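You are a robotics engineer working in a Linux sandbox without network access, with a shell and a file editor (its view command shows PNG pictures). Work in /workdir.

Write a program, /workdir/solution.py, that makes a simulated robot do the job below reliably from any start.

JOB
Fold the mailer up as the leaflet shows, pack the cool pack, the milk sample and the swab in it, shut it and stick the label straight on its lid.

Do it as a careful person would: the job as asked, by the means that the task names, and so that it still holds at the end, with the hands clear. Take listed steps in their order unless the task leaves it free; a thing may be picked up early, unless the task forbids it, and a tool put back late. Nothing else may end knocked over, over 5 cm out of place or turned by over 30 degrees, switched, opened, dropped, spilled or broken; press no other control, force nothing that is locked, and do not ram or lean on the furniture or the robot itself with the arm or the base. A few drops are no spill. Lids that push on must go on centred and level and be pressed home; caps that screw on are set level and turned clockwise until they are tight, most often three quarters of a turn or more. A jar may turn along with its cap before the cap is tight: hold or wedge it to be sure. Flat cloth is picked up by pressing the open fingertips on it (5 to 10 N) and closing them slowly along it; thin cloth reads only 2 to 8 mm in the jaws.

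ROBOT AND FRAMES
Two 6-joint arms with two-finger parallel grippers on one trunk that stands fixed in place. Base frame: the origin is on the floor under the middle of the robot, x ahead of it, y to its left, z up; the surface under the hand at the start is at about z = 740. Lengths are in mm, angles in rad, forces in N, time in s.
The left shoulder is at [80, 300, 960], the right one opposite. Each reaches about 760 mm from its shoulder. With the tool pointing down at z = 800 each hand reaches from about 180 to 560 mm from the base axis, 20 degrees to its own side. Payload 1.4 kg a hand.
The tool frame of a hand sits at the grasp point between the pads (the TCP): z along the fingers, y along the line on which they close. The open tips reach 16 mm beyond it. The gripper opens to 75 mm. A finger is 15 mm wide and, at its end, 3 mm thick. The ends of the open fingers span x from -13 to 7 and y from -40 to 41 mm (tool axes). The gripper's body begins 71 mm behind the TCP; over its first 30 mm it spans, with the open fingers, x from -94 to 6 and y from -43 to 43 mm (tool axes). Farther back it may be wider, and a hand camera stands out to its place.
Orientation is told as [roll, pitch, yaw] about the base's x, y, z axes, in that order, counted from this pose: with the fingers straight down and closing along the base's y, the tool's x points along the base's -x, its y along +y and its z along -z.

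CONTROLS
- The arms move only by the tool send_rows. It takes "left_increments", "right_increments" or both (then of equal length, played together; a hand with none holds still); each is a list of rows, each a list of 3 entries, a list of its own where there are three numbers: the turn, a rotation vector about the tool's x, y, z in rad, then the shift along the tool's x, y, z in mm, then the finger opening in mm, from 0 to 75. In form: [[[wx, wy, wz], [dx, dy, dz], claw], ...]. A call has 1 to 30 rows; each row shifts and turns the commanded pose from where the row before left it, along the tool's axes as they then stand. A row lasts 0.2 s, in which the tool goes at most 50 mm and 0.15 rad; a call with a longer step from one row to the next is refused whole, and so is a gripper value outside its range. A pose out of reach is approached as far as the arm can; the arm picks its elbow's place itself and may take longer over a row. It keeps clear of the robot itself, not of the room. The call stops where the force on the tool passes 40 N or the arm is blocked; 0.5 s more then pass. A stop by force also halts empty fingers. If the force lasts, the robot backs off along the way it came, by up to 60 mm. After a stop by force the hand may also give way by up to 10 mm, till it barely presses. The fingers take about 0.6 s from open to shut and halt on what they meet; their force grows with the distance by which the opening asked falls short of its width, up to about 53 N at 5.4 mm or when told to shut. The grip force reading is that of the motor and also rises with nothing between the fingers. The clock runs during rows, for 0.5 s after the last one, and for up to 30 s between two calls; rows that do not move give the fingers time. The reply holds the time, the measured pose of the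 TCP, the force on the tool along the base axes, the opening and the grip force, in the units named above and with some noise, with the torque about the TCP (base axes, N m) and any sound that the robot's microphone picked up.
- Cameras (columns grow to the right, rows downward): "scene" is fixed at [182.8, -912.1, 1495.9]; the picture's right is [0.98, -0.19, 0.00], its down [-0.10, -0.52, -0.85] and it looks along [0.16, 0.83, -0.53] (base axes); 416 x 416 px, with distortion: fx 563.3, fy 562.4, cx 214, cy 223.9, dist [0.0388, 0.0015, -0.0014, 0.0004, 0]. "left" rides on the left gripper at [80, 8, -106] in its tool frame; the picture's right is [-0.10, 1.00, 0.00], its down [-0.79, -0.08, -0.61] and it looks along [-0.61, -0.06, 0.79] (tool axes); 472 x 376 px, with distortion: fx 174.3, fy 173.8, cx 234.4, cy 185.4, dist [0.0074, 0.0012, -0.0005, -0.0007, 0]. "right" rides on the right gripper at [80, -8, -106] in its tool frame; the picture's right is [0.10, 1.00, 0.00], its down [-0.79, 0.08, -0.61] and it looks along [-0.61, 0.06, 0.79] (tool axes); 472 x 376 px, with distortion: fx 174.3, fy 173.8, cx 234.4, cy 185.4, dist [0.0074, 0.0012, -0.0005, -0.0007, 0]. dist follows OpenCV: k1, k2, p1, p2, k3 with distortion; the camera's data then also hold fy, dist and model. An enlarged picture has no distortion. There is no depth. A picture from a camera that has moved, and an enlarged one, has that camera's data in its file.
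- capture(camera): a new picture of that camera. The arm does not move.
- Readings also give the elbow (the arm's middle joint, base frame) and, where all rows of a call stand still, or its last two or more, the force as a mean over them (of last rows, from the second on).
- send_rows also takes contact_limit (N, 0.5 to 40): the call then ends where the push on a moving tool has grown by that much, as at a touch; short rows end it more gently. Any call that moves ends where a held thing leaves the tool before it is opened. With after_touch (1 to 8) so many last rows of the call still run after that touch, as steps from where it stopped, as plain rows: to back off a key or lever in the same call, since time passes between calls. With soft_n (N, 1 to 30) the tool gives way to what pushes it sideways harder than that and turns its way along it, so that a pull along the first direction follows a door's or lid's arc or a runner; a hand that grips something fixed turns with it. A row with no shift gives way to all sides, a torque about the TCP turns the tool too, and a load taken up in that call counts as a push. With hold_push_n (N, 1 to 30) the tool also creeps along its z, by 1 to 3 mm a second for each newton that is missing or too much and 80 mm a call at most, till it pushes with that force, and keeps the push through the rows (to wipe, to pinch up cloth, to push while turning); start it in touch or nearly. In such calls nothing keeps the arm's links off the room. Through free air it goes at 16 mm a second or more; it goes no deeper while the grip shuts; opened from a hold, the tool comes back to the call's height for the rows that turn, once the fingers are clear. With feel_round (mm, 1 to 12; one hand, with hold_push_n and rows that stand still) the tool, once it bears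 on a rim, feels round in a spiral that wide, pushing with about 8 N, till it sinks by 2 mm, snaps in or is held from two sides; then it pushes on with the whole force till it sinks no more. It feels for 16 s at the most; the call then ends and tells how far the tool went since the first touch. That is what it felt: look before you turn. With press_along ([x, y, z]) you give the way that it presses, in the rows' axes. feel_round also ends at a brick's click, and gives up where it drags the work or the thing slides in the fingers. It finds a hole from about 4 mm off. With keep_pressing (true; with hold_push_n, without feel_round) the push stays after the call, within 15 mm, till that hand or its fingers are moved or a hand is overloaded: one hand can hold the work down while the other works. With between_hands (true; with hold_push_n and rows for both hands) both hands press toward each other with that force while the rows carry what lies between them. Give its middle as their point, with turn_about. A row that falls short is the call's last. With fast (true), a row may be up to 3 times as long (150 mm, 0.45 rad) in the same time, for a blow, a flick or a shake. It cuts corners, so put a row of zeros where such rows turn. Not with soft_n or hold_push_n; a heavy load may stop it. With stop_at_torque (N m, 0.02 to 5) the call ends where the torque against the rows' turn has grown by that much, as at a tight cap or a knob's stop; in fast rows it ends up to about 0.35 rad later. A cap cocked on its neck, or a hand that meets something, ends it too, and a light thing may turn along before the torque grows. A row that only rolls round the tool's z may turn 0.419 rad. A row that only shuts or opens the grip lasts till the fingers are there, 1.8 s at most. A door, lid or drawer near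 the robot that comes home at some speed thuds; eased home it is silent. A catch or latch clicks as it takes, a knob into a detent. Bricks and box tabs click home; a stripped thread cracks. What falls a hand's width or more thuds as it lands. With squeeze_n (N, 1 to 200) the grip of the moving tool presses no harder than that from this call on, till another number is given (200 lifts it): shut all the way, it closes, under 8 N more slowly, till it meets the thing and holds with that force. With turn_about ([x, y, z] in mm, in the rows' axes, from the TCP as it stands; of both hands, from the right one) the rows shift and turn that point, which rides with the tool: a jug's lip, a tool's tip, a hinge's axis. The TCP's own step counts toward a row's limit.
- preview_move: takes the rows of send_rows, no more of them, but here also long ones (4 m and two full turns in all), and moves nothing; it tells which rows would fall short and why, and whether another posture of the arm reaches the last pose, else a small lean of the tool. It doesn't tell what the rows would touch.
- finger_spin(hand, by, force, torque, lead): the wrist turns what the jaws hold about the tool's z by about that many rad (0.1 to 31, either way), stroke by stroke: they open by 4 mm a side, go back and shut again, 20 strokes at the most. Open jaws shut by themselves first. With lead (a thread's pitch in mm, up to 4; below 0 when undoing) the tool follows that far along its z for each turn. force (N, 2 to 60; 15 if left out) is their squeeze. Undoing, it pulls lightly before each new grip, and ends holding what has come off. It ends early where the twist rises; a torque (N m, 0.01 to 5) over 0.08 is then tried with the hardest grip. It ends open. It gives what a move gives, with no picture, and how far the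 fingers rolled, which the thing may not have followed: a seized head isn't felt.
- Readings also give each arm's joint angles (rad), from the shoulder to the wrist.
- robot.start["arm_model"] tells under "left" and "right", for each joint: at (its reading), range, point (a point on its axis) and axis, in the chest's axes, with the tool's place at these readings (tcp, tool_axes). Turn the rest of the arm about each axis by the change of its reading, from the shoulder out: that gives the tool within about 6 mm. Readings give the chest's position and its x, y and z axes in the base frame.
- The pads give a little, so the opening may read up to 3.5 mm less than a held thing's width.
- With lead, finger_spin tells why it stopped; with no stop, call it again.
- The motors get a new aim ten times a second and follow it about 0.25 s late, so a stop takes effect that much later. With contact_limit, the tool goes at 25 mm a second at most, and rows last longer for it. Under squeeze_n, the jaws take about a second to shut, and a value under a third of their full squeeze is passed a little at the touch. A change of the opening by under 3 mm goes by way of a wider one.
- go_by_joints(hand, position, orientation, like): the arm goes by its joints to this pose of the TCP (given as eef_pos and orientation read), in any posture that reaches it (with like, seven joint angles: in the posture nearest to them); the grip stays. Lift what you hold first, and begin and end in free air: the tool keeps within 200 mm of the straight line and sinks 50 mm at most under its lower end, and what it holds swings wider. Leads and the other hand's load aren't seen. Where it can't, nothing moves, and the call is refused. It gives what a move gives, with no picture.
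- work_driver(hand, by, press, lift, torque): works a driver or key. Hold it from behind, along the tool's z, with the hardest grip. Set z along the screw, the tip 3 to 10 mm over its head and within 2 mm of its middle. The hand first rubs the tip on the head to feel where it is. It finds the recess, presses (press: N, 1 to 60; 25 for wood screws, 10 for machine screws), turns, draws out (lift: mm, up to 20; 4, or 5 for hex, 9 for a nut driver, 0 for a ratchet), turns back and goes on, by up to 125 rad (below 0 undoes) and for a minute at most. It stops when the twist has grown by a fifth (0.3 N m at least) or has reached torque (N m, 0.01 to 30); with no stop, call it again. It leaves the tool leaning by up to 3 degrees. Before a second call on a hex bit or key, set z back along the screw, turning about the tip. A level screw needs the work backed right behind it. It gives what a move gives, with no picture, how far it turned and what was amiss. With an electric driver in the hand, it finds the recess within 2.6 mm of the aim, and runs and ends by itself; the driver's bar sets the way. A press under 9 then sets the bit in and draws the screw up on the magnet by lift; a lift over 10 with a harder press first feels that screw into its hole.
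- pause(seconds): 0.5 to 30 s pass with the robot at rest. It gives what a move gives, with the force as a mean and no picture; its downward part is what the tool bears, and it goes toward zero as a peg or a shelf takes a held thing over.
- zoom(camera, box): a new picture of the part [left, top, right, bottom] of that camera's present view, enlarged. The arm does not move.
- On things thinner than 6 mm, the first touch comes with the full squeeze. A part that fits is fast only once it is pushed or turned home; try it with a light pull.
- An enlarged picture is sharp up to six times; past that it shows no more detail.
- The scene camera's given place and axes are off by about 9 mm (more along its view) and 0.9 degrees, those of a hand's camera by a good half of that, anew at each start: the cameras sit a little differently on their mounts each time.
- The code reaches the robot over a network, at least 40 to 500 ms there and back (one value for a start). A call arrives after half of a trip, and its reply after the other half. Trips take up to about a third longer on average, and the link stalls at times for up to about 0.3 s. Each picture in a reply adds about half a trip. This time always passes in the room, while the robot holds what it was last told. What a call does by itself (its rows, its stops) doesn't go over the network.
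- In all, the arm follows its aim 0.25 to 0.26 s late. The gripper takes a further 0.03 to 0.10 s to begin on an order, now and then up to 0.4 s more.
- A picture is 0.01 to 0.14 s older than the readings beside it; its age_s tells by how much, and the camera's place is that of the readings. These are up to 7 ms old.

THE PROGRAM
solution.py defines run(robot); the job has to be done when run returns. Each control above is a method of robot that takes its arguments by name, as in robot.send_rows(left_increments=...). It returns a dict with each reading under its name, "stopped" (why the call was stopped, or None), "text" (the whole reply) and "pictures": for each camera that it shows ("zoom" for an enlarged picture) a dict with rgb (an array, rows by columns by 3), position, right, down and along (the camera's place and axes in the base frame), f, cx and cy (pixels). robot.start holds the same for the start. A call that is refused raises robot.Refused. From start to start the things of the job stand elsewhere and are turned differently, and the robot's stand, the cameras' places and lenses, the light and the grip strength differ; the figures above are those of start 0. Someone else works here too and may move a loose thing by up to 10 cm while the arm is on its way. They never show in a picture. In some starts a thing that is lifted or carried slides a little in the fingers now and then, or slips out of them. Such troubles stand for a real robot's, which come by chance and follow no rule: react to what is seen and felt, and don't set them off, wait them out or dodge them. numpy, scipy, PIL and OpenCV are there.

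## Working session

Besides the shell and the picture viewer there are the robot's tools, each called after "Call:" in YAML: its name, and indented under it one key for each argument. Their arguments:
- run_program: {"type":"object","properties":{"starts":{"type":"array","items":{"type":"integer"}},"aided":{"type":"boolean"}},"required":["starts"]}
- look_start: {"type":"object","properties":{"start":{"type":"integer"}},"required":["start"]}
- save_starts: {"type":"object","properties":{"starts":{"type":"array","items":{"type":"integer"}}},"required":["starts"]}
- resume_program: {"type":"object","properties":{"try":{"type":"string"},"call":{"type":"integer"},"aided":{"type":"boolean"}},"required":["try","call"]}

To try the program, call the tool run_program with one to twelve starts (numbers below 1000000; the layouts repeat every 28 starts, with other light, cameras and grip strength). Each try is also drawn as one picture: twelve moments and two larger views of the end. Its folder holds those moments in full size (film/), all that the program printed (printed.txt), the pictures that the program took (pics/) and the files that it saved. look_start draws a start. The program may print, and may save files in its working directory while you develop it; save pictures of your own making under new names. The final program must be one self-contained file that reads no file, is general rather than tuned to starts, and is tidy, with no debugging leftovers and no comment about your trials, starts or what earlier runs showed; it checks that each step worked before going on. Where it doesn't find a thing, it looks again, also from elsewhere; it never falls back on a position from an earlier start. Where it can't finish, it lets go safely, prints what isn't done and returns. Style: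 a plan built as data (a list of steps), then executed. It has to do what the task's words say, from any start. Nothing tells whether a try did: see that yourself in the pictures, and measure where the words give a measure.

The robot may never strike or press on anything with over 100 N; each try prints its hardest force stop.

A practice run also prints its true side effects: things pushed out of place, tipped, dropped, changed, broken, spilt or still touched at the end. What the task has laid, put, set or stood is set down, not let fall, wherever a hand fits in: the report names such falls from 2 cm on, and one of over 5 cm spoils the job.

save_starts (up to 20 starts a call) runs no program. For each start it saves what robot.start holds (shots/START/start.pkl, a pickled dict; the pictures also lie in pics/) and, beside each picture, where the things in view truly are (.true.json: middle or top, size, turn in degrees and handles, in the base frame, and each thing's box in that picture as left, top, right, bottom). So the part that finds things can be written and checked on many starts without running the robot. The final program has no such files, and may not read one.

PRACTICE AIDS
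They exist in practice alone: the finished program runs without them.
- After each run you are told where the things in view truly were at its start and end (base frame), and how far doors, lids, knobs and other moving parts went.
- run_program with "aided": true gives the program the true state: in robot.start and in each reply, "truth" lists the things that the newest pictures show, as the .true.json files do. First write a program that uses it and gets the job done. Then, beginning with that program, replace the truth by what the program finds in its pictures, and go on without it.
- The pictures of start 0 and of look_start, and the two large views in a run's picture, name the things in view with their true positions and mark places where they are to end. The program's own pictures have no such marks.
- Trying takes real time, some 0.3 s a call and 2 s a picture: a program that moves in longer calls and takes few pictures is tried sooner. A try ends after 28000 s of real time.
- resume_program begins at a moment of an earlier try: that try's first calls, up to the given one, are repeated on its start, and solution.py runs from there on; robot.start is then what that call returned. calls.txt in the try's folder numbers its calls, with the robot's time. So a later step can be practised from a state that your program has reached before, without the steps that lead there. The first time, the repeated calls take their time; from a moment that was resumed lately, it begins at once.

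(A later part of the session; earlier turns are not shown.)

```bash
cd /workdir; cat src/f_bench.py
```

```text
# ---------------------------------------------------------------- keeping track

class Bench:
    """What is known of the things on the table, and the looking that keeps it true."""

    def __init__(self, robot):
        self.rig = Rig(robot)
        self.left, self.right, self.arm = self.rig.left, self.rig.right, self.rig.arm
        self.tint = dict.fromkeys(("left", "right", "scene"), USUAL_TINT)
        self.box = self.label = self.leaflet = self.edge = None
        self.items, self.packed, self.views, self.unsure = {}, {}, [], {}

    def fixtures(self):
        """Points on the leaflet and on the label feeder, or wherever they may be."""
        if self.label is None:
            low = lattice((150, -620, TABLE + 78), (750, 560, TABLE + 78), 18).reshape(-1, 3)
            return np.vstack([low] + [apply(on_table(585, y, 0), LEAFLET) for y in (-300, 100)])
        return np.vstack([apply(self.leaflet, LEAFLET), apply(self.label, FEEDER)])

    def obstacles(self, but=None):
        places = self.items | {name: self.box.place @ place for name, place in self.packed.items()}
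        items = [apply(place, ITEMS[name].points()) for name, place in places.items() if name != but]
        return np.vstack([self.fixtures()] + items + ([self.box.points()] if self.box else []))

    def travel(self, arm, goal, grip=None, but=None):
        """Takes a hand to goal by a free route; an idle hand in its way is parked first."""
        grip, partner = arm.grip if grip is None else grip, self.arm[-arm.side]
        if not partner.engaged and self.rig.crowded(arm, goal, grip):
            self.park(partner)
        try:
            self.rig.travel(arm, goal, grip, self.obstacles(but))
        except NoRoute:
            if partner.engaged:
                raise
            self.park(partner)
            self.rig.travel(arm, goal, grip, self.obstacles(but))

    def go_to_any(self, arm, tips):
        """Takes a hand to the first of these poses that is free and within its reach."""
        things = cKDTree(self.obstacles())
        for tip in tips:
            with suppress(NoRoute):
                if arm.reaches(tip, 3, arm.grip) and arm.gap(tip, arm.grip, things) > 16:
                    return self.travel(arm, tip)
        raise NoRoute(f"the {arm.name} hand has nowhere to look from")

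    def park(self, arm):
        self.rig.travel(arm, pose((330, 300 * arm.side, 950), stance()), arm.grip, self.obstacles())

    def masked(self, view):
        for arm in self.arm.values():
            tip = self.rig.tip(arm)
            view.hide(apply(tip, arm.hand(self.rig.width(arm))), 10)
            view.hide(arm.links(tip), 45)
        return view

    def view(self, arm, points=None, slack=1):
        """A new view from a hand's camera, enlarged as far as still holds the points."""
        q, lens, frame = arm.joints(self.rig.read(arm)), self.rig.lens[arm.name], None
        if points is not None:
            local, size = apply(inverse(arm.camera(q)), points), vec(*lens["rgb"].shape[1::-1])
            pixels = (local[:, :2] / local[:, 2:].clip(20) * lens["f"] + (lens["cx"], lens["cy"])).clip(0, size)
            half = size / 2 * np.clip(((np.ptp(pixels, axis=0) + 24) / size).max(), 0.25, 1)
            middle = ((pixels.min(0) + pixels.max(0)) / 2).clip(half, size - half)
            frame = np.r_[middle - half, middle + half].round()
        picture = self.rig.picture(arm.name, frame)
        q = arm.joints(camera_place(picture) @ inverse(arm.mount))
        return self.masked(View(picture, arm.camera(q), self.tint[arm.name], slack))

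    def scene_view(self):
        picture = self.rig.picture("scene")
        return self.masked(View(picture, camera_place(picture), self.tint["scene"]))

    def view_from(self, arm, tips, points=None):
        self.go_to_any(arm, tips)
        return self.view(arm, points)

    def find_mailer(self):
        views = [self.scene_view()] + [self.view(arm) for arm in self.arm.values()]
        for arm in (self.left, self.right, None):
            place, score = find_blank(views)
            if score > 0.3:
                self.box = Mailer(place)
                return
            if arm:
                views.append(self.view_from(arm, [pose((340, 190 * arm.side, 960), stance(0, 0, 15 * arm.side))]))
        raise Trouble("the mailer isn't to be seen")

    def stations(self, arm, count):
        """Poses from which a hand sees the blank, as unlike each other as they can be."""
        chance, things, found = np.random.default_rng(arm.side + 1), cKDTree(self.obstacles()), []
        for _ in range(500):
            yaw, lean_u, lean_v = chance.uniform((-100, -42, -12), (65, 22, 50))
            target = apply(self.box.place, chance.uniform((-30, -50, 0), (90, 50, 0)))
            tip = arm.sighting(target, stance(yaw * arm.side, lean_u, lean_v * arm.side), chance.uniform(260, 380))
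            if tip[2, 3] > TABLE + 100 and len(found) < 4 * count and arm.reaches(tip, 7, 75):
                if arm.gap(tip, 75, things) > 24 and not self.rig.crowded(arm, tip, 75):
                    found.append(arm.posture(tip))
        chosen = [arm.posture(arm.aim)]
        while len(chosen) <= min(count, len(found)):
            chosen.append(max(found, key=lambda q: min(norm(q - other) for other in chosen)))
        q = chosen.pop(0)
        while chosen:
            q = chosen.pop(np.linalg.norm(np.subtract(chosen, q), axis=1).argmin())
            yield arm.tip_at(q)

    def sight_blank(self, arm):
        """Where the camera is, going by the blank alone: a view, or None if that doesn't fit."""
        view = self.view(arm, slack=25)
        swivel_to_blank(view, self.box)
        if fit_mailer(self.box, [view], np.zeros(20), (20, 14, 9, 6, 4, 3, 2, 2))[2] < 35:
            return None
        self.tint[arm.name] = (self.tint[arm.name] + view.tint_at(self.box.points())) / 2
        return view

    def sight_fingertips(self, arm):
        spot = apply(self.box.place, 20 * U) - 45 * U
        self.travel(arm, pose(spot + 105 * UP, stance()), 75)
        self.rig.move({arm: [At(spot + 65 * UP), At()]})
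        view = self.view(arm, apply(self.rig.tip(arm), lattice((-30, -55, 0), (30, 55, 0), 10).reshape(-1, 3)))
        self.rig.move({arm: [At(spot + 105 * UP)]})
        return view, find_fingertips(view, arm.mount)

    def calibrate_arms(self):
        """Learns how far the arms' readings are off, with the flat blank as the measure."""
        self.find_mailer()
        sightings, tips, self.views = [], {}, []
        for arm in self.arm.values():
            self.park(self.arm[-arm.side])
            for tip in self.stations(arm, 17):
                with suppress(NoRoute):
                    self.rig.travel(arm, tip, 75, self.obstacles())
                    if view := self.sight_blank(arm):
                        self.views.append(view)
                        sightings.append((arm, arm.joints(self.rig.read(arm)), inverse(self.box.place) @ view.place))
            if sum(own is arm for own, _, _ in sightings) < 10:
                raise Trouble(f"the {arm.name} camera has seen too little of the blank")
            tips[arm] = self.sight_fingertips(arm)
        self.box.place, misfits = calibrate(self.box.place, sightings, tips)
        for view, (_, _, camera) in zip(self.views, sightings):
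            view.move_to(self.box.place @ camera)
        for arm in self.arm.values():
            arm.aim = self.rig.tip(arm)
            self.rig.move({arm: [At()]})
        if np.percentile(misfits, 70) > 3.5:
            raise Trouble("the views of the blank don't agree")

    def scan(self, arm, attempt=0):
        """Views of the table on this arm's side; from other places at each attempt."""
        s, shift = arm.side, 35 * vec(sin(120 * attempt), cos(120 * attempt) - 1)
        return [self.view_from(arm, [pose((*(vec(x, y) + shift) * (1, s), z), stance(yaw * s, lean)) for z in (975, 950, 925)])
                for x, y, yaw, lean in ((400, 200, -80, -5), (370, 420, -85, 0), (450, 290, 0, -12))]

    def search(self, views, marks, level):
        """Roughly where a thing with these marks stands, anywhere before the leaflet."""
        ahead, aside, _ = np.moveaxis(apply(inverse(self.leaflet), np.insert(TABLE_GRID, 2, TABLE, -1)), -1, 0)
        allowed = (TABLE_GRID[..., 0] > self.edge - 30) & ((ahead < 0) | (abs(aside) > 260))
        return max((find_marks(view, marks, level, allowed) for view in views), key=lambda found: found[1])

    def survey_table(self):
        """Finds the table's edge, the leaflet, the label and the things to pack."""
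        left, right = self.scan(self.left), self.scan(self.right)
        views = left + right + self.views[::3]
        self.leaflet, self.edge = find_leaflet(views), find_table_edge(views)
        self.label = self.inspect(self.right, "label", self.search(right, LABEL_MARKS, LABEL_LEVEL)[0])
        for name, item in ITEMS.items():
            place, score = self.search(left, item.marks, TABLE)
            self.items[name] = place if score > 0.35 else self.inspect(self.left, name, place)

    def inspect(self, arm, name, place):
        """The exact place of the label or an item, seen from close by; if it has gone, it is sought."""
        marks, level = (ITEMS[name].marks, TABLE) if name in ITEMS else (LABEL_MARKS, LABEL_LEVEL)
        for attempt in range(4):
            if attempt:
                place = self.search(self.scan(arm, attempt - 1), marks, level)[0]
            bearing = np.degrees(np.arctan2(place[1, 3] - 300 * arm.side, place[0, 3] - 60))
            tips = [arm.sighting(place[:3, 3], about(UP, bearing) @ stance(yaw * arm.side, lean, 0), far)
                    for lean in (8, -5, -18, -30) for yaw in (0, -80) for far in (240, 290)]
            with suppress(NoRoute):
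                view = self.view_from(arm, tips, apply(place, block(190, 190, 30, 60)))
                place, score = fit_marks([view], marks, place)
                if score > 0.45:
                    return place
        raise Trouble(f"the {name} isn't to be seen")

    def box_views(self):
        """Views of the mailer from the hands that are free, each from its own side."""
        free = [arm for arm in self.arm.values() if not arm.engaged]
        middle = pose(self.box.place[:3, 3], about(UP, np.clip(wrap(heading(self.box.place)), -15, 15)))
        for arm in free:
            s = arm.side
            self.go_to_any(arm, [middle @ pose((u, v * s, z), stance(0, lean, 15 * s)) for z in (150, 185)
                                 for u, lean in ((0, 0), (25, 6), (-40, -8), (55, 10)) for v in (185, 150, 225)])
        return [self.view(arm, self.box.points()) for arm in free]

    def expect(self, flap, angle, least, most):
        """Notes where a flap is likely to be, and between which angles the next look has to seek it."""
        self.box.angles[flap] = angle
        self.unsure[flap] = [{flap: other} for other in np.arange(least, most + 1, 5)]

    def look(self, far=0):
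        """Brings the mailer's place and folds up to date; it may have gone as far as this, in mm."""
        for far in (far, 120):
            if self.track(views := self.box_views(), far):
                self.unsure = {}
                return views
        raise Trouble("the mailer isn't as it should be")

    def track(self, views, far):
        box = self.box
        if far:
            box = seek_mailer(box, views, far, max(int(far / 14), 4))
        spread = np.r_[8, 8, 3, 0, [12 if name in self.unsure else 3 for name in NAMES[1:]]]
        box = Mailer(fit_mailer(box, views, spread, (12, 8, 5))[0].place, box.angles)
        for flap in NAMES:
            if self.unsure.get(flap):
                box = max((box.bent(shape) for shape in self.unsure[flap]),
                          key=lambda guess: np.dot(agreement(guess, views, offspring(flap)), (1, -0.25)))
        box = fit_mailer(box, views, spread, (6, 4, 3, 2, 2))[0]
        found, expected = agreement(box, views)
        if found > 0.4 * expected:
            self.box = box
        return self.box is box
```

```bash
cd /workdir; cat src/g_hands.py
```

```text
# ---------------------------------------------------------------- handling

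def together(*entries):
    """Poses that the hands take at one time: (side, fingertips' place, stance, opening), in the mailer's frame."""
    return [[(side, pose(p, R), grip) for side, p, R, grip in entries]]


def poses(*entries):
    """Poses that the hands take one after the other."""
    return [together(entry)[0] for entry in entries]


WORK_PLACES = sorted(lattice((280, -30, -15), (460, 135, 45), 5)[::2, ::3].reshape(-1, 3).tolist(),
                     key=lambda p: abs(p[0] - 375) / 6 + abs(p[1] - 10) / 10 + abs(p[2]))
OUTER, INNER = 1, -1
SLIDE_LOSS = 0.14   # the share of its way by which the mailer lags behind the fingers
SPARE_PLACES = lattice((260, 200), (560, 400), 20).reshape(-1, 2)


class Hands(Bench):
    """Ways of pressing, lifting, folding, sliding and carrying; places are in the mailer's frame."""

    def where(self, arm):
        return inverse(self.box.place) @ self.rig.tip(arm)

    def aimed(self, arm):
        return inverse(self.box.place) @ arm.aim

    def go(self, arm, path, step=30):
        self.rig.move({arm: path}, self.box.place, step)

    def both(self, first, second, pairs, step):
        self.rig.move(dict(zip((first, second), zip(*pairs))), self.box.place, step)

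    def reach(self, arm, p, R, grip=0):
        self.travel(arm, self.box.place @ pose(p, R), grip)
        arm.engaged = True

    def press(self, arm, p, R, force):
        """Sets the shut fingertips on p and presses down."""
        self.reach(arm, p + 14 * UP, R)
        self.go(arm, [At(p), At(p - 2 * UP, push=-force * UP)], 6)

    def lift_off(self, arm, height=25):
        p = self.aimed(arm)[:3, 3]
        self.go(arm, [At(p + 2 * UP, push=NONE), At(p + height * UP)], 15)
        arm.engaged = False

    def pinch(self, arm, p, R, depth=35, grip=26):
        """Grips a panel from its edge."""
        self.reach(arm, p - depth * R[:, 2], R, grip)
        self.go(arm, [At(p), At(grip=0), At(), At(), At()], 10)
        if self.rig.width(arm) < 0.8:
            raise Trouble(f"the {arm.name} hand missed the card")

    def release(self, arm, grip=24, depth=40):
        """Opens the fingers and draws them back along themselves."""
        M = self.aimed(arm)
        self.go(arm, [At(grip=grip, push=NONE), At(), At(), At(M[:3, 3] - depth * M[:3, 2] + 10 * UP)], 12)
        arm.engaged = False

    def let_go(self):
        """Frees both hands from whatever they are at."""
        for arm in self.arm.values():
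            if arm.engaged:
                arm.load, width = NO_POINTS, self.rig.width(arm)
                with suppress(Trouble):
                    self.release(arm, min(width + 16, 75) if width > 0.8 else 0, 50)
                arm.engaged = False

    # ------------------------------------------------------------ folding

    def settle(self, arm, p, along):
        """Makes up for what the soft arm has fallen short of p along a direction."""
        for _ in range(2):
            short = (p - self.where(arm)[:3, 3]) @ along
            if short < 1:
                break
            self.go(arm, [At(self.aimed(arm)[:3, 3] + along * min(short, 8)), At()], 6)

    def prise(self, arm, out, hinge, reach, stance_at):
        """Lifts an edge off the table: the outer finger's pad thrusts flat against it and rises with it.

        A lift that slips still leaves the edge a little higher, for a deeper bite at the next.
        """
        holder = self.arm[-arm.side]
        weight = holder.push @ self.box.place[:3, :3]

        def at(angle, down=0):
            force = np.interp(angle, [27, 50], [10, 4.5])
            p = centre + reach * (out * cos(angle) + UP * sin(angle)) - 0.45 * force * out
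            push = -out * force - UP * max(force * (sin(angle) - 0.2), down)
            return At(p, push=push), At(push=weight + 0.6 * force * out)

        for R in map(stance_at, (4, 4, 6, 3, 5)):
            centre = hinge - R[:, 1] * np.sign(R[:, 1] @ out) * 30
            edge = centre + reach * out
            if not arm.engaged:
                self.reach(arm, edge + 7 * out + 14 * UP, R, 60)
            self.go(arm, [At(edge + 7 * out + UP, R), At(edge + 5 * out, push=-6 * UP),
                          At(edge, push=-2 * out - 4.5 * UP)], 5)
            self.both(arm, holder, [at(0, down) for down in (4.5, 3, 2, 2)], 8)
            self.both(arm, holder, [at(angle) for angle in (0, 0.7, 1.5, *spaced(3, 30, 2.5), 30)], 8)
            if held := (self.where(arm) - self.aimed(arm))[:3, 3] @ out > -15:
                self.both(arm, holder, [at(angle) for angle in (*spaced(33, 52, 3), 52, 52, 52)], 8)
            p = self.aimed(arm)[:3, 3]
            self.both(arm, holder, [(At(p + 8 * out, push=NONE), At(push=weight)),
                                    (At(vec(*(edge + 9 * out)[:2], p[2])), At())], 8)
            if held:
                break
        self.lift_off(arm, 15)
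        self.lift_off(holder)

    def touching(self, arm, box, flap, spot, R, bite=0, grip=0, finger=OUTER):
        """Where the fingertips just bear on the outside of a flap; if they are open, one of them does.

        A flap that still slopes outward is pushed by its edge, which clings to the
        finger: the tips then keep bite below it.
        """
        panel, F = PANELS[flap], box.frame(flap)
        side = finger * np.sign(R[:, 1] @ panel.out)
        points = (arm.FINGERS[side, True] if grip else arm.fingers(0, fine=True)) @ R.T
        aside = -side * R[:, 1] * grip / 2
        if bite and F[:3, :3] @ panel.out @ panel.out > 0:
            shift = (points[abs(points[:, 2] - bite) < 1.2] @ -panel.out).max()
            return apply(F, vec(*spot, 0) + panel.out * bite) - UP * bite + panel.out * shift + aside
        p = apply(F, (*spot, 0))
        points = apply(inverse(F), p + points)
        return p - F[:3, 2] * points[within(panel.outline, points), 2].max() + aside

    def bearing(self, arm, flap, angle, spot, R, grip, rest, bite):
        """The waypoint that holds a flap at this angle against its crease."""
        panel, box = PANELS[flap], self.box.bent({flap: angle})
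        F = box.frame(flap)[:3, :3]
        sprung = 0 if rest is None else np.clip(angle - rest + 4, 0, 10 + 0.36 * angle)
        force = CREASE_STIFFNESS * panel.crease * sprung / ((vec(*spot, 0) - panel.hinge) @ panel.out)
        push = force * F @ (UP - panel.out * (np.interp(angle, [30, 70, 90], [2, 1, 0]) if bite else 0))
        return At(self.touching(arm, box, flap, spot, R, bite, grip) + push * (0.4, 0.4, 0.1), R, grip, push)

    def crease(self, arm, flap, spot, stance_at, peak, bite=0, dwell=6, run_up=9, grip_at=lambda angle: 0):
        """Pushes a flap round to peak, holds it there and lets it spring back."""
        rest = self.box.angles[flap]
        start, sprung = max(rest, 18) if bite else rest, max(0.6 * peak, min(rest, peak))

        def at(angle, loaded=True):
            return self.bearing(arm, flap, angle, spot, stance_at(angle), grip_at(angle), rest if loaded else None, bite)

        first = at(start, False)
        back = PANELS[flap].out if bite and rest < 90 else -self.box.frame(flap)[:3, 2]
        self.reach(arm, first.p + run_up * back + UP * max(14 - first.p[2], 0), first.R, first.grip)
        self.expect(flap, sprung, -30, 130)
        self.go(arm, [At(first.p + 9 * back), first] + [at(a) for a in spaced(start, peak, 8)[1:]] + [At()], 8)
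        self.settle(arm, at(peak).p, unit(at(peak).push))
        self.rig.wait(dwell)
        self.go(arm, [at(a, False) for a in spaced(peak, max(peak * 0.55 - 12, rest - 5), 12)], 12)

    # ------------------------------------------------------------ sliding the mailer

    def fixture_gap(self):
        """A measure of how far the mailer, as it is folded now, would be from the leaflet and the feeder."""
        footprint, things = self.box.footprint(40), self.fixtures()
        things = cKDTree(things[things[:, 2] < TABLE + 15, :2])
        return lambda place: min(things.query(apply(place, footprint)[:, :2], distance_upper_bound=30)[0].min(), 30)

    def work_place(self, needs):
        """Where the mailer should lie for the hands to take these poses: where it is, if that will do."""
        gap, lying, things = self.fixture_gap(), self.box.footprint(8), cKDTree(self.fixtures())

        def margins(place):
            yield (apply(place, lying)[:, 0].min() - self.edge) / 4
            yield gap(place) - 10
            for moment in needs:
                links = None
                for s, tip, grip in moment:
                    arm, tip = self.arm[s], place @ tip
                    yield arm.slack(arm.joints(tip @ inverse(TCP_TO_TIP)), grip).min()
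                    yield arm.gap(tip, grip, things) - 12
                    if links is not None:
                        yield (arm.link_gap(tip, links) - LINK_GAP) / 2
                    links = arm.links(tip)

        best, most = self.box.place, min(margins(self.box.place)) + 3
        for place in (on_table(*numbers) for numbers in WORK_PLACES if most < 3):
            if all(margin > most + 0.5 for margin in margins(place)):
                best, most = place, min(margins(place))
        return best

    def slide_route(self, goal):
        """Places from here to goal, 20 degrees apart at most, that swerve round the fixtures."""
        gap, start = self.fixture_gap(), self.box.place
        swerves = sorted(lattice((-150, -150, 0), (150, 150, 0), 10).reshape(-1, 3), key=norm)
        short, routes = wrap(heading(goal) - heading(start)), []
        for turn in (short, short - 360 * np.sign(short)) if abs(short) > 120 else (short,):
            route, cost = [], abs(turn)
            for t in np.linspace(0, 1, 2 + int(max(abs(turn) / 20, norm((goal - start)[:3, 3]) / 80)))[1:-1]:
                place = on_table(*(start + (goal - start) * t)[:2, 3], heading(start) + turn * t)
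                swerve = next((swerve for swerve in swerves if gap(pose(swerve) @ place) > 16), swerves[-1])
                route, cost = route + [pose(swerve) @ place], cost + norm(swerve)
            routes.append((cost, route + [goal]))
        return min(routes, key=lambda found: found[0])[1]

    def slide(self, route):
        """Slides the mailer through these places under two fingertips."""
        angles, yaw = self.box.angles, wrap(heading(blend(self.box.place, route[-1], 0.5)))
        spot = vec(0, 106, CARD) if angles["outer", 1] < 30 else vec(0, 86, 63) if angles["lid"] < 60 else vec(0, 66, 64)
        turn, lean = about(UP, -yaw * (abs(yaw) > 35)), -np.clip((self.box.place[0, 3] - 400) / 7, 0, 20)
        grips = {arm: pose(turn @ (spot * (1, s, 1)), turn @ stance(0, lean, 14 * s)) for s, arm in self.arm.items()}
        for arm, grip in grips.items():
            self.press(arm, grip[:3, 3] + UP, grip[:3, :3], 5)
        paths, places = {arm: [] for arm in grips}, [self.box.place] + route
        places[-1] = blend(places[-2], places[-1], 1 + SLIDE_LOSS)
        for here, there in zip(places, places[1:]):
            for arm, grip in grips.items():
                A, B = here @ grip, there @ grip
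                paths[arm] += [At(A[:3, 3] - UP, push=3 * unit(B[:3, 3] - A[:3, 3]) - 5 * UP), At(B[:3, 3] - UP, B[:3, :3])]
        self.rig.move({arm: path + [At(push=-4 * UP)] for arm, path in paths.items()}, step=8)
        self.box.place = route[-1]
        for arm in grips:
            self.lift_off(arm)
        self.look(far=32)

    def make_ready(self, needs):
        """Brings the mailer to where the hands can take these poses, with nothing in their way."""
        for _ in range(10):
            goal = self.work_place(needs)
            route = [] if goal is self.box.place else self.slide_route(goal)
            self.clear_away([self.box.place] + route)
            if not route:
                return
            self.slide(route[:2] if abs(wrap(heading(goal) - heading(self.box.place))) > 45 else route)
        raise Trouble("the mailer won't slide to where it can be worked on")

    # ------------------------------------------------------------ carrying

    def clear_away(self, places):
        """Sets aside the items that would be in the way of the mailer at any of these places."""
        footprint = self.box.footprint(70)
        swept = np.vstack([apply(place, footprint) for place in places])

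        def gap(name, place):
            return cKDTree(swept[:, :2]).query(apply(place, ITEMS[name].points())[:, :2])[0].min()

        for name, place in list(self.items.items()):
            if gap(name, place) < 35:
                if better := [spare for spare in self.spare_places(name, swept) if gap(name, spare) > gap(name, place) + 15]:
                    self.carry(name, better)

    def spare_places(self, name, swept):
        """Free places for an item, well off the points swept; the best come first."""
        others = [apply(place, ITEMS[other].points()) for other, place in self.items.items() if other != name]
        swept, others = cKDTree(swept[:, :2]), cKDTree(np.vstack(others + [self.fixtures()])[:, :2])

        def cost(place):
            points = apply(place, ITEMS[name].points()[::4])[:, :2]
            gaps = swept.query(points)[0].min(), others.query(points)[0].min(), points[:, 0].min() - self.edge
            return (vec(65, 45, 25) - gaps).clip(0) @ (20, 100, 50) + place[1, 3] + abs(place[0, 3] - 400) / 2

        return sorted((on_table(x, y, 0) for x, y in SPARE_PLACES), key=cost)[:40]

    def grasp_for(self, name, goals):
        """The roomiest grip that takes an item from where it lies and sets it down at the first goal it can."""
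        item, arm, things = ITEMS[name], self.left, self.obstacles(name)
        tall = cKDTree(things[things[:, 2] > TABLE + 70])
        around = cKDTree(things[things[:, 2] > TABLE + 1])
        grasps, takes = item.grasps(), {}

        def tightness(tip, grip, rise, low):
            path = [pose(UP * height) @ tip for height in (0, rise / 2, rise)]
            if not all(arm.reaches(M, 4, grip) for M in path[::2]):
                return np.inf
            return sum(max(0, room - min(arm.gap(M, grip, near) for M in path))
                       for near, room in ((low, 10), (tall, 26)))

        for goal in goals:
            best, least, inside = None, 30, cKDTree(things[things[:, 2] > goal[2, 3] + 1])
            for number, (grasp, cost) in enumerate(grasps):
                if cost < least and number not in takes:
                    takes[number] = cost + tightness(self.items[name] @ grasp, item.width + 20, 60, around)
                for turn in item.turns if takes.get(number, np.inf) < least else ():
                    put = goal @ pose(R=about(UP, turn))
                    total = takes[number] + tightness(put @ grasp, item.width + 8, 76, inside)
                    if total < least:
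                        best, least = (grasp, put), total - 0.5
            if best:
                return best
        raise Trouble(f"there is no way to grip the {name}")

    def approach(self, name, goals):
        """Brings the open hand over an item, and makes sure from there that it still lies so."""
        item, arm = ITEMS[name], self.left
        for _ in range(3):
            self.items[name] = self.inspect(arm, name, self.items[name])
            grasp, put = self.grasp_for(name, goals)
            self.travel(arm, pose(60 * UP) @ self.items[name] @ grasp, item.width + 20)
            view = self.view(arm, apply(self.items[name], block(150, 110, 30, 60)))
            place, score = fit_marks([view], item.marks, self.items[name], (3, 2, 1))
            if score > 0.2 and norm((place - self.items[name])[:3, 3]) < 12:
                self.items[name] = blend(place, self.items[name], 0.3)
                return grasp, put
        raise Trouble(f"the {name} isn't where it was seen")

    def holds(self, name):
        return abs(self.rig.width(self.left) - ITEMS[name].width) < 7

    def carry(self, name, goals):
        """Picks an item up and sets it down at one of the goals; if it slips out, it is picked up anew."""
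        item, arm, rig = ITEMS[name], self.left, self.rig
        for _ in range(4):
            grasp, put = self.approach(name, goals)
            take, place = self.items[name] @ grasp, put @ grasp
            arm.engaged = True
            rig.move({arm: [At(take[:3, 3], take[:3, :3]), At(), At(grip=item.width), At(grip=0), At(), At(), At()]},
                     step=8, squeeze_n=25)
            rig.move({arm: [At(take[:3, 3] + 25 * UP)]}, step=12)
            if self.holds(name):
                arm.load = apply(inverse(grasp), item.points())
                over = pose((*place[:2, 3], TABLE + (78 if put[2, 3] > TABLE + 1 else 20) + grasp[2, 3]), place[:3, :3])
                self.travel(arm, over, 0, but=name)
            if delivered := self.holds(name):
                rig.move({arm: [At(place[:3, 3] + 8 * UP), At()]}, step=10)
                rig.move({arm: [At(place[:3, 3], push=-3 * UP), At()]}, step=3)
                self.items[name] = put
            arm.load, here = NO_POINTS, arm.aim[:3, 3]
            rig.move({arm: [At(grip=item.width + 8, push=NONE), At(), At()]}, squeeze_n=200)
            rig.move({arm: [At(here + 20 * UP), At(vec(*here[:2], max(here[2] + 20, TABLE + 85)))]}, step=12)
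            arm.engaged = False
            if delivered:
                return
        raise Trouble(f"the {name} keeps slipping")
```

```bash
cd /workdir; cat src/h_job.py src/i_plan.py
```

```text
# ---------------------------------------------------------------- the steps

class Job(Hands):
    """The steps of the job.  Each goes on from what is seen, and raises Trouble unless it has worked."""

    def check(self, flap, least):
        self.look()
        if self.box.angles[flap] < least:
            raise Trouble(f"the {title(flap)} stands at only {self.box.angles[flap]:.0f} degrees")

    def rise(self, flap, u, v):
        """How high over the table a point of a flap is."""
        return apply(self.box.frame(flap), (u, v, 0))[2]

    def check_raised(self, flap, u, v):
        self.look()
        if self.rise(flap, u, v) < 12:
            raise Trouble(f"the {title(flap)} still lies on the table")

    def lift_front(self):
        if self.rise("front", -120, 0) < 12:
            self.press(self.left, vec(25, 5, 2.5), stance(-25, 10, 30), 16)
            self.expect("front", 18, 0, 45)
            self.prise(self.right, -U, vec(-59, -50, 0), 61, lambda lean: stance(90, -lean, -3))
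            self.check_raised("front", -120, 0)

    def fold_front(self):
        def leaning(angle):
            return stance(90, np.interp(angle, [20, 50, 110, 140], [-8, -11, -11, -5]), -np.clip((angle - 70) / 2.5, 0, 25))

        self.press(self.left, vec(35, 38, 2.5), stance(-50, 0, 20), 18)
        self.go(self.left, [At(push=-18 * UP - 4 * U)])
        self.crease(self.right, "front", (-106, -55), leaning, 151, 14,
                    grip_at=lambda angle: np.interp(angle, [35, 85], [72, 26]))
        for s in (1, -1):
            self.expect(("front ear", s), -28, -50, 10)
        self.lift_off(self.right, 45)
        self.lift_off(self.left)
        self.check("front", 72)

    def fold_front_ear(self, s):
        arm, holder, ear = self.arm[s], self.arm[-s], ("front ear", s)
        self.press(holder, vec(30, -70 * s, 2.5), stance(20 * s, 0, -25 * s), 10)
        self.crease(arm, ear, (-97, 128 * s), lambda a: stance(s * np.interp(a, [0, 140], [55, -45]), 0, 12 * s), 150)
        self.lift_off(arm, 50)
        self.lift_off(holder)
        self.expect("front", self.box.angles["front"], 50, 110)
        self.check(ear, 76)

    def right_front(self):
        """Stands the front wall upright, which folding its ears has bent back."""
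        if self.box.angles["front"] < 85:
            self.press(self.left, vec(35, 38, 2.5), stance(-50, 0, 20), 12)
            self.crease(self.right, "front", (-106, -55), lambda a: stance(90, -11, -10), 97, 0, 0.5)
            self.expect("front", 88, 60, 110)
            self.lift_off(self.right, 45)
            self.lift_off(self.left)
            self.check("front", 83)

    def lift_back_ear(self, s):
        ear = ("back ear", s)
        if self.rise(ear, 85, 143.5 * s) < 12:
            self.press(self.arm[-s], vec(80, -15 * s, 2.5), stance(0, -10, -12 * s), 15)
            self.expect(ear, 22, 0, 45)
            self.prise(self.arm[s], V * s, vec(85, 87.6 * s, 0), 56, lambda lean: stance(0, 0, lean * s))
            self.check_raised(ear, 85, 143.5 * s)

    def fold_back_ear(self, s):
        arm, holder, ear = self.arm[s], self.arm[-s], ("back ear", s)
        self.press(holder, vec(80, -15 * s, 2.5), stance(0, -10, -12 * s), 15)
        self.crease(arm, ear, (85, 130.5 * s), lambda a: stance(0, -5, s * np.clip(a / 4, 3, 25)), 150, 13)
        self.lift_off(arm, 45)
        self.lift_off(holder)
        self.check(ear, 76)

    def expect_strip(self, s, likely, others):
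        """Notes the shape that a side's strip is likely to have, and those it may have instead."""
        self.box.angles.update(zip(strip(s), likely))
        self.unsure.update({name: [] for name in strip(s)})
        self.unsure["outer", s] = [dict(zip(strip(s), shape)) for shape in [likely] + others]

    def lift_side(self, s):
        flap = ("inner", s)
        if self.rise(flap, 0, 219.5 * s) < 12:
            self.press(self.arm[-s], vec(0, -20 * s, 2.5), stance(0, 0, -10 * s), 16)
            self.expect_strip(s, (0, 4, 18), STRIP_LIFTED)
            self.prise(self.arm[s], V * s, vec(0, 154.5 * s, 0), 65, lambda lean: stance(0, 0, lean * s))
            self.check_raised(flap, 0, 219.5 * s)

    def swing_back(self, s, start, end, lean):
        """Turns the back wall up by one of its ears, gripped firmly; the other hand hands it over."""
        arm, partner, ear = self.arm[s], self.arm[-s], ("back ear", s)

        def at(angle):
            F = self.box.bent({ear: 90, "back": angle}).frame(ear)
            return At(apply(F, (95, 124 * s, CARD / 2)), stance(0, lean + start - angle + 3 * s))

        self.pinch(arm, at(start).p, at(start).R, 32, 36)
        if partner.engaged:
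            self.shift_held(BOX_POSES)
            self.release(partner)
        self.go(arm, [at(a) for a in spaced(start, end, 4)[1:]] + [At(push=-2 * UP)], 8)
        self.box.angles.update({ear: 90, "back": end})

    def shift_held(self, needs):
        """While both hands hold the mailer, takes it to where these poses can be reached."""
        goal = self.work_place(needs)
        if goal is not self.box.place:
            grips = {arm: self.aimed(arm) for arm in self.arm.values()}
            self.rig.move({arm: [At(M[:3, 3], M[:3, :3]), At()] for arm, M in grips.items()}, goal, 6)
            self.box.place = goal

    def raise_back(self):
        """Leaves the left hand holding the back wall up by its ear."""
        if self.box.angles["back"] < 25:
            self.swing_back(-1, self.box.angles["back"], 45, np.clip((350 - self.box.place[0, 3]) / 2, 0, 30))
        self.swing_back(1, self.box.angles["back"], 90, 0)
        hinge, M = vec(59, 87.6, 0), self.aimed(self.left)
        self.go(self.left, [At(hinge + about(UP, -15) @ (M[:3, 3] - hinge), about(UP, -15) @ M[:3, :3]),
                            At(push=-6 * UP), At()], 8)
        self.box.angles["back ear", 1] = 75
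        self.expect("back", 88, 30, 100)

    def stroke(self, s, keys):
        """Waypoints that push a side's strip through shapes, each with the finger's bite and lean."""
        def at(outer, top, inner, bite, grip, lean, across, down):
            box, R = self.box.bent(dict(zip(strip(s), (outer, top, inner)))), stance(0, lean)
            push = -s * V * across - UP * down
            p = self.touching(self.arm[s], box, ("inner", s), (-8, (219.5 - bite) * s), R, bite, grip, INNER)
            return At(p + push * (0.4, 0.4, 0.1), R, grip, push)

        return [at(*key) for a, b in zip(keys, keys[1:]) for key in np.linspace(a, b, 5)[:-1]] + [at(*keys[-1])]

    def stand_strip(self, s):
        arm, rest = self.arm[s], [self.box.angles[name] for name in strip(s)]
        bite = np.clip(self.rise(("inner", s), 0, 219.5 * s) - 2, 8, 19)
        path = self.stroke(s, [(*rest, bite, 0, -5, 1.5, 0), (6, 30, 22, bite, 0, -10, 2.5, 0),
                               (25, 36, 30, bite, 0, -18, 1.3, 0), (50, 45, 28, bite, 0, -26, 1, 0),
                               (80, 52, 22, bite, 0, -32, 1, 1)])
        self.reach(arm, path[0].p + 10 * s * V + 14 * UP, path[0].R)
        self.expect_strip(s, (44, 31, 5), STRIP_LIFTED + STRIP_SPRUNG)
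        self.go(arm, [At(path[0].p + 10 * s * V)] + path, 8)
        self.rig.wait(2)
        self.go(arm, [At(at.p + 6 * UP, push=NONE) for at in path[:9:-2]] + [At(path[10].p + 25 * s * V + 6 * UP)], 12)

    def roll_strip(self, s):
        """The crease that gives first takes all the bending, so the finger begins close to the wall's top."""
        arm = self.arm[s]
        path = self.stroke(s, [(45, 12, 22, 42, 40, -26, 0, 0), (68, 14, 26, 47, 44, -30, 1.5, 0),
                               (90, 22, 32, 50, 48, -32, 3.5, 1.5), (90, 55, 34, 51, 48, -32, 2.5, 4),
                               (86, 85, 38, 48, 46, -32, 1, 5), (90, 90, 55, 34, 42, -32, 0, 4),
                               (90, 88, 70, 22, 36, -32, -1, 5), (90, 86, 82, 14, 22, -32, 0, 6)])
        if not arm.engaged:
            self.reach(arm, path[0].p + 30 * s * V, path[0].R, 40)
        self.expect_strip(s, STRIP_LOCKED, STRIP_SPRUNG)
        self.go(arm, [At(path[0].p + 10 * s * V, path[0].R, 40)] + path, 8)

    def lock_strip(self, s, clicks):
        """Wipes down the double wall while pinching it, till its tabs click; then presses them home."""
        arm = self.arm[s]
        for lean, tightest, force in [(5, 9, 6), (8, 7, 10), (3, 5, 14), (8, 9, 4), (5, 5, 10)]:
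            if self.rig.clicks < clicks:
                self.go(arm, [At(vec(-8, 86.5 * s, 26), stance(0, -32, -lean * s), 21, NONE)], 8)
                self.go(arm, [At(vec(-8, 87 * s, 23), push=-force * UP), At(vec(-8, 87 * s, 12), grip=tightest), At(), At(),
                              At(vec(-8, 87 * s, 7), grip=15), At()], 1.2)
        self.go(arm, [At(vec(-8, 87 * s, 16), stance(0, -32), 22, NONE), At(vec(-8, 86 * s, 76))], 12)
        self.go(arm, [At(grip=3), At(), At(vec(-8, 85.5 * s, 67))], 5)
        self.go(arm, [At(vec(-8, 85.5 * s, 62), push=-16 * UP), At(), At()], 5)
        self.lift_off(arm)

    def close_side(self, s):
        """Rolls a side wall over its ears, while the other hand holds the mailer."""
        holder, clicks = self.arm[-s], self.rig.clicks + 2
        if self.box.angles["outer", s] < 78:
            if s < 0:
                self.raise_back()
                self.look()
            else:
                self.pinch(holder, vec(-60, -35, 38), stance(90, -2, -40))
                self.go(holder, [At(push=-4 * UP)])
            if self.box.angles["outer", s] < 20 and self.box.angles["inner", s] < 25:
                self.stand_strip(s)
            self.roll_strip(s)
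            self.lock_strip(s, clicks)
            self.release(holder)
            self.check(("outer", s), 78)
        self.box.angles.update(zip(strip(s), STRIP_LOCKED))

    def pack(self, name):
        """Puts an item in; one that lies awkwardly is first set down nearer, for another grip."""
        for _ in range(2):
            goal = self.box.place @ PACKED[name]
            self.carry(name, [goal] + self.spare_places(name, self.box.points()))
            if norm((self.items[name] - goal)[:3, 3]) < 1:
                place, score = fit_marks(self.look(), ITEMS[name].marks[:1], self.items[name], (6, 3))
                place = inverse(self.box.place) @ place
                if score > 0.2 and (abs(place[:2, 3]) < (40, 62)).all():
                    self.packed[name] = place
                    del self.items[name]
                    return
        raise Trouble(f"the {name} isn't in the box")

    def lid_stance(self, s):
        return stance(-90 * s, (90 - self.box.angles["back"] - self.box.angles["lid"]) * 1.4, 45 * s)

    def fold_wing(self, s):
        arm, holder = self.arm[s], self.arm[-s]
        self.pinch(holder, apply(self.box.frame("lid"), (218, -47 * s, CARD / 2)), self.lid_stance(-s), 70, 40)
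        self.crease(arm, ("wing", s), (190, 120 * s),
                    lambda a: stance(-90 * s, np.interp(a, [0, 160], [15, -20]), 45 * s), 142, run_up=24)
        self.release(arm, 0, 50)
        self.release(holder, 40, 80)
        self.expect("lid", self.box.angles["lid"], -25, 40)
        self.check(("wing", s), 72)

    def back_up(self):
        """Sets the right fingertips behind the back wall, so that the box can't slide away.

        Returns their waypoint for each force that they have to take.
        """
        R = stance(0, 22, -58)
        p = self.touching(self.right, self.box, "back", (103, -8), R)
        self.reach(self.right, p + 20 * U, R)
        self.go(self.right, [At(p)], 6)
        return lambda force: At(p - 0.4 * force * U, push=-force * U)

    def back_off(self):
        self.go(self.right, [At(self.aimed(self.right)[:3, 3] + 20 * U, push=NONE)], 8)
        self.right.engaged = False

    def fold_tuck(self):
        arm, rest, peak = self.left, self.box.angles["tuck"], 86
        grip = pose((260, 20, CARD / 2), self.box.frame("lid")[:3, :3].T @ self.lid_stance(1))
        backing = self.back_up()

        def at(angle, force):
            M = self.box.bent({"tuck": angle}).frame("tuck") @ grip
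            return At(M[:3, 3] + 0.4 * force * U, M[:3, :3], 0, force * U), backing(force)

        self.pinch(arm, *at(rest, 0)[0][:2], 65, 40)
        self.expect("tuck", 0.6 * peak, 0, 90)
        self.both(arm, self.right, [at(a, 0.4 + a / 90) for a in spaced(rest, peak, 6)] + [(At(), At())] * 25
                  + [at(a, 0) for a in spaced(peak, 0.6 * peak, 6)], 20)
        self.release(arm, 24, 65)
        self.back_off()
        self.expect("lid", self.box.angles["lid"], -25, 40)
        self.check("tuck", 38)

    def shut_lid(self):
        """Straddles the lid's front edge: one finger steers the tuck in, the other keeps the lid down."""
        arm, rest = self.left, self.box.angles["tuck"]
        rise = 180 - self.box.angles["back"] - self.box.angles["lid"]
        backing = self.back_up()

        def at(rise, tuck, free, force, down):
            box = self.box.bent({"lid": 180 - self.box.angles["back"] - rise, "tuck": tuck})
            near, far = apply(box.frame("tuck"), (273, -8, 0)), apply(box.frame("lid"), (203, -8, 0))
            lean = np.degrees(np.arctan2(near[2] - far[2], far[0] - near[0]))
            tilt = about(V, np.interp(free, [0, 1], [min(lean, -10), -10]))
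            grip = np.interp(free, [0, 1], [norm(far - near), 66])
            p = near + tilt[:, 0] * grip / 2 if lean > -10 else far - tilt[:, 0] * grip / 2
            return At(p + 0.4 * force * U, tilt @ about(U, -25) @ stance(-90), grip, force * U - down * UP), backing(force)

        keys = [(rise + 10, rest, 0, 0, 0), (rise - 10, rest + 5, 0, 0, 0.5), (68, rest + 10, 0, 0, 1),
                (52, 68, 0, 0.3, 1.5), (45, 80, 0, 1.5, 1), (41, 95, 0, 2.5, 1), (39, 108, 0, 3.5, 1),
                (30, 109, 0, 3.5, 1), (23, 106, 0, 2.5, 2), (20, 104, 1, 0, 2), (10, 100, 1, 0, 3),
                (0, 95, 1, 0, 5), (-3, 92, 1, 0, 9)]
        pairs = [at(*key) for a, b in zip(keys, keys[1:]) for key in np.linspace(a, b, 4)[:-1]] + [at(*keys[-1])]
        self.reach(arm, *pairs[0][0][:3])
        self.expect("lid", 180 - self.box.angles["back"], -10, 105)
        self.expect("tuck", 85, 40, 110)
        self.both(arm, self.right, pairs, 8)
        self.rig.wait(3)
        self.back_off()
        self.lift_off(arm, 50)
        self.check("lid", 172 - self.box.angles["back"])

    def label_stance(self):
        """The pinch on the label's free end, with the camera on the side that leaves the arm more room."""
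        def room(R):
            return min(self.right.slack(self.right.posture(self.label @ pose(p, R)), 36).min()
                       for p in (vec(-29, 0, 2) - 35 * R[:, 2], vec(15, 0, 90)))

        usual, other = (about(V, -40) @ stance(yaw) for yaw in (90, -90))
        return usual if room(usual) > min(room(other), 2) else other

    def stick_label(self):
        arm, rig, start, end = self.right, self.rig, vec(-29, 0, 2), vec(-35, -13, 63)
        self.label = self.inspect(arm, "label", self.label)
        R, slope = self.label_stance(), vec(1 - cos(55), 0, sin(55))
        self.make_ready(poses((-1, end + 17 * slope, R, 10), (-1, end + 77 * slope + 22 * UP, R, 0),
                              (-1, end + vec(-55, 0, 30), R, 10), (1, (-33, -13, 61), stance(-90, 0, 25), 0)))
        self.travel(arm, self.label @ pose(start - 35 * R[:, 2], R), 36)
        arm.engaged = True
        rig.move({arm: [At(start), At(), At(vec(-25, 0, 15), grip=14), At(grip=0), At(), At(), At()]}, self.label, 5)
        rig.move({arm: [At(vec(-32, 0, 0) + far * slope) for far in spaced(20, 110, 10)]}, self.label, 5)
        arm.load = lattice((0, -30, 0), (80, 30, 0), 10).reshape(-1, 3) @ about(V, 65).T @ R
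        path = [At(end + far * slope) for far in spaced(77, 17, 6)] + [At(push=-UP)]
        self.reach(arm, path[0].p + 22 * UP, R)
        self.go(arm, path, 5)
        arm.load = NO_POINTS
        self.press(self.left, vec(10, -13, 62), stance(-90, 12, 35), 8)
        p = self.aimed(arm)[:3, 3]
        self.go(arm, [At(grip=10), At(), At(), At(p - 12 * U - 3 * UP), At(p - 30 * U - 3 * UP), At(p - 60 * U + 20 * UP)], 4)
        arm.engaged = False
        self.lift_off(self.left)
        self.press(self.left, vec(-33, -13, 61), stance(-90, 0, 25), 8)
        self.lift_off(self.left)

    def stand_back(self):
        self.let_go()
        for arm in self.arm.values():
            with suppress(Trouble):
                self.park(arm)

    def perform(self, step):
        """Does a step, and after a mishap looks again and does it anew.  Tells whether it worked."""
        for attempt in range(TRIES):
            try:
                if attempt and self.leaflet is not None:
                    self.let_go()
                    self.look(far=32)
                if step.needs:
                    self.make_ready(step.needs)
                step.action(self, *step.arguments)
                return True
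            except Trouble as trouble:
                print(f"Trying to {step.words}: {trouble}.")
        return False
# ---------------------------------------------------------------- the plan

Step = namedtuple("Step", "words action arguments needs", defaults=[(), ()])
TRIES = 4
SIDES = {1: "left", -1: "right"}

FRONT_POSES = together((-1, (-99, -50, 44), stance(90, -4, -3), 72), (1, (25, 5, 2), stance(-25, 10, 30), 0))
UPRIGHT_POSES = poses((-1, (-85, -55, 47), stance(90, -11, -10), 0), (1, (35, 38, 16), stance(-50, 0, 20), 0))
FRONT_EAR_POSES = {s: poses((s, (-101, 111 * s, 40), stance(55 * s, 0, 12 * s), 0),
                            (-s, (30, -70 * s, 16), stance(20 * s, 0, -25 * s), 0)) for s in SIDES}
BACK_EAR_POSES = {s: poses((s, (85, 154 * s, 14), stance(0, -5, 4 * s), 0),
                           (-s, (80, -15 * s, 16), stance(0, -10, -12 * s), 0)) for s in SIDES}
STRIP_POSES = {s: poses((s, (0, 201 * s, 14), stance(0, 0, 8 * s), 56),
                        (-s, (0, -20 * s, 16), stance(0, 0, -10 * s), 0)) for s in SIDES}
BACK_POSES = poses((-1, (93, -88, 70), stance(0, -3), 36), (-1, (85, -88, 60), stance(0, -25), 0),
                   (1, (85, 88, 90), stance(0, 3), 36))
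ROLL_POSES = {s: poses((s, (-8, 80 * s, 57), stance(0, -32), 53), (s, (-8, 235 * s, 14), stance(0, -5), 0))
              for s in SIDES}
LID_POSES = poses((-1, (87, -8, 45), stance(0, 22, -58), 0), (1, (94, -8, 211), stance(-90, -10, 25), 64),
                  (1, (-54, -8, 63), stance(-90, -10, 25), 66), (1, (68, 66, 248), stance(-90, 3, 45), 40),
                  *[(s, (92, 120 * s, 131), stance(-90 * s, 15, 45 * s), 0) for s in SIDES])
BOX_POSES = poses((1, (23, 94, 37), stance(-10, -42, 9), 0)) + ROLL_POSES[-1] + ROLL_POSES[1] + LID_POSES

PLAN = [
    Step("measure the arms against the blank", Job.calibrate_arms),
    Step("find the things on the table", Job.survey_table),
    Step("lift the front wall off the table", Job.lift_front, (), FRONT_POSES),
    Step("fold the front wall up", Job.fold_front, (), FRONT_POSES),
    *[Step(f"fold the {SIDES[s]} front ear in", Job.fold_front_ear, (s,), FRONT_EAR_POSES[s]) for s in SIDES],
    Step("stand the front wall upright", Job.right_front, (), UPRIGHT_POSES),
    *[Step(f"{verb} the {SIDES[s]} back ear", action, (s,), BACK_EAR_POSES[s])
      for s in SIDES for verb, action in (("lift", Job.lift_back_ear), ("fold", Job.fold_back_ear))],
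    *[Step(f"lift the {SIDES[s]} side off the table", Job.lift_side, (s,), STRIP_POSES[s]) for s in SIDES],
    Step("raise the back wall and roll the right side over its ears", Job.close_side, (-1,), BACK_POSES),
    Step("roll the left side over its ears", Job.close_side, (1,), ROLL_POSES[1][:1]),
    *[Step(f"pack the {name}", Job.pack, (name,)) for name in ITEMS],
    *[Step(f"fold the lid's {SIDES[s]} wing", Job.fold_wing, (s,), LID_POSES) for s in SIDES],
    Step("fold the tuck flap", Job.fold_tuck, (), LID_POSES),
    Step("shut the lid", Job.shut_lid, (), LID_POSES),
    Step("stick the label on the lid", Job.stick_label),
]


def run(robot):
    job = Job(robot)
    for number, step in enumerate(PLAN):
        if not job.perform(step):
            print("Not done: " + "; ".join(step.words for step in PLAN[number:]) + ".")
            break
    job.stand_back()
```

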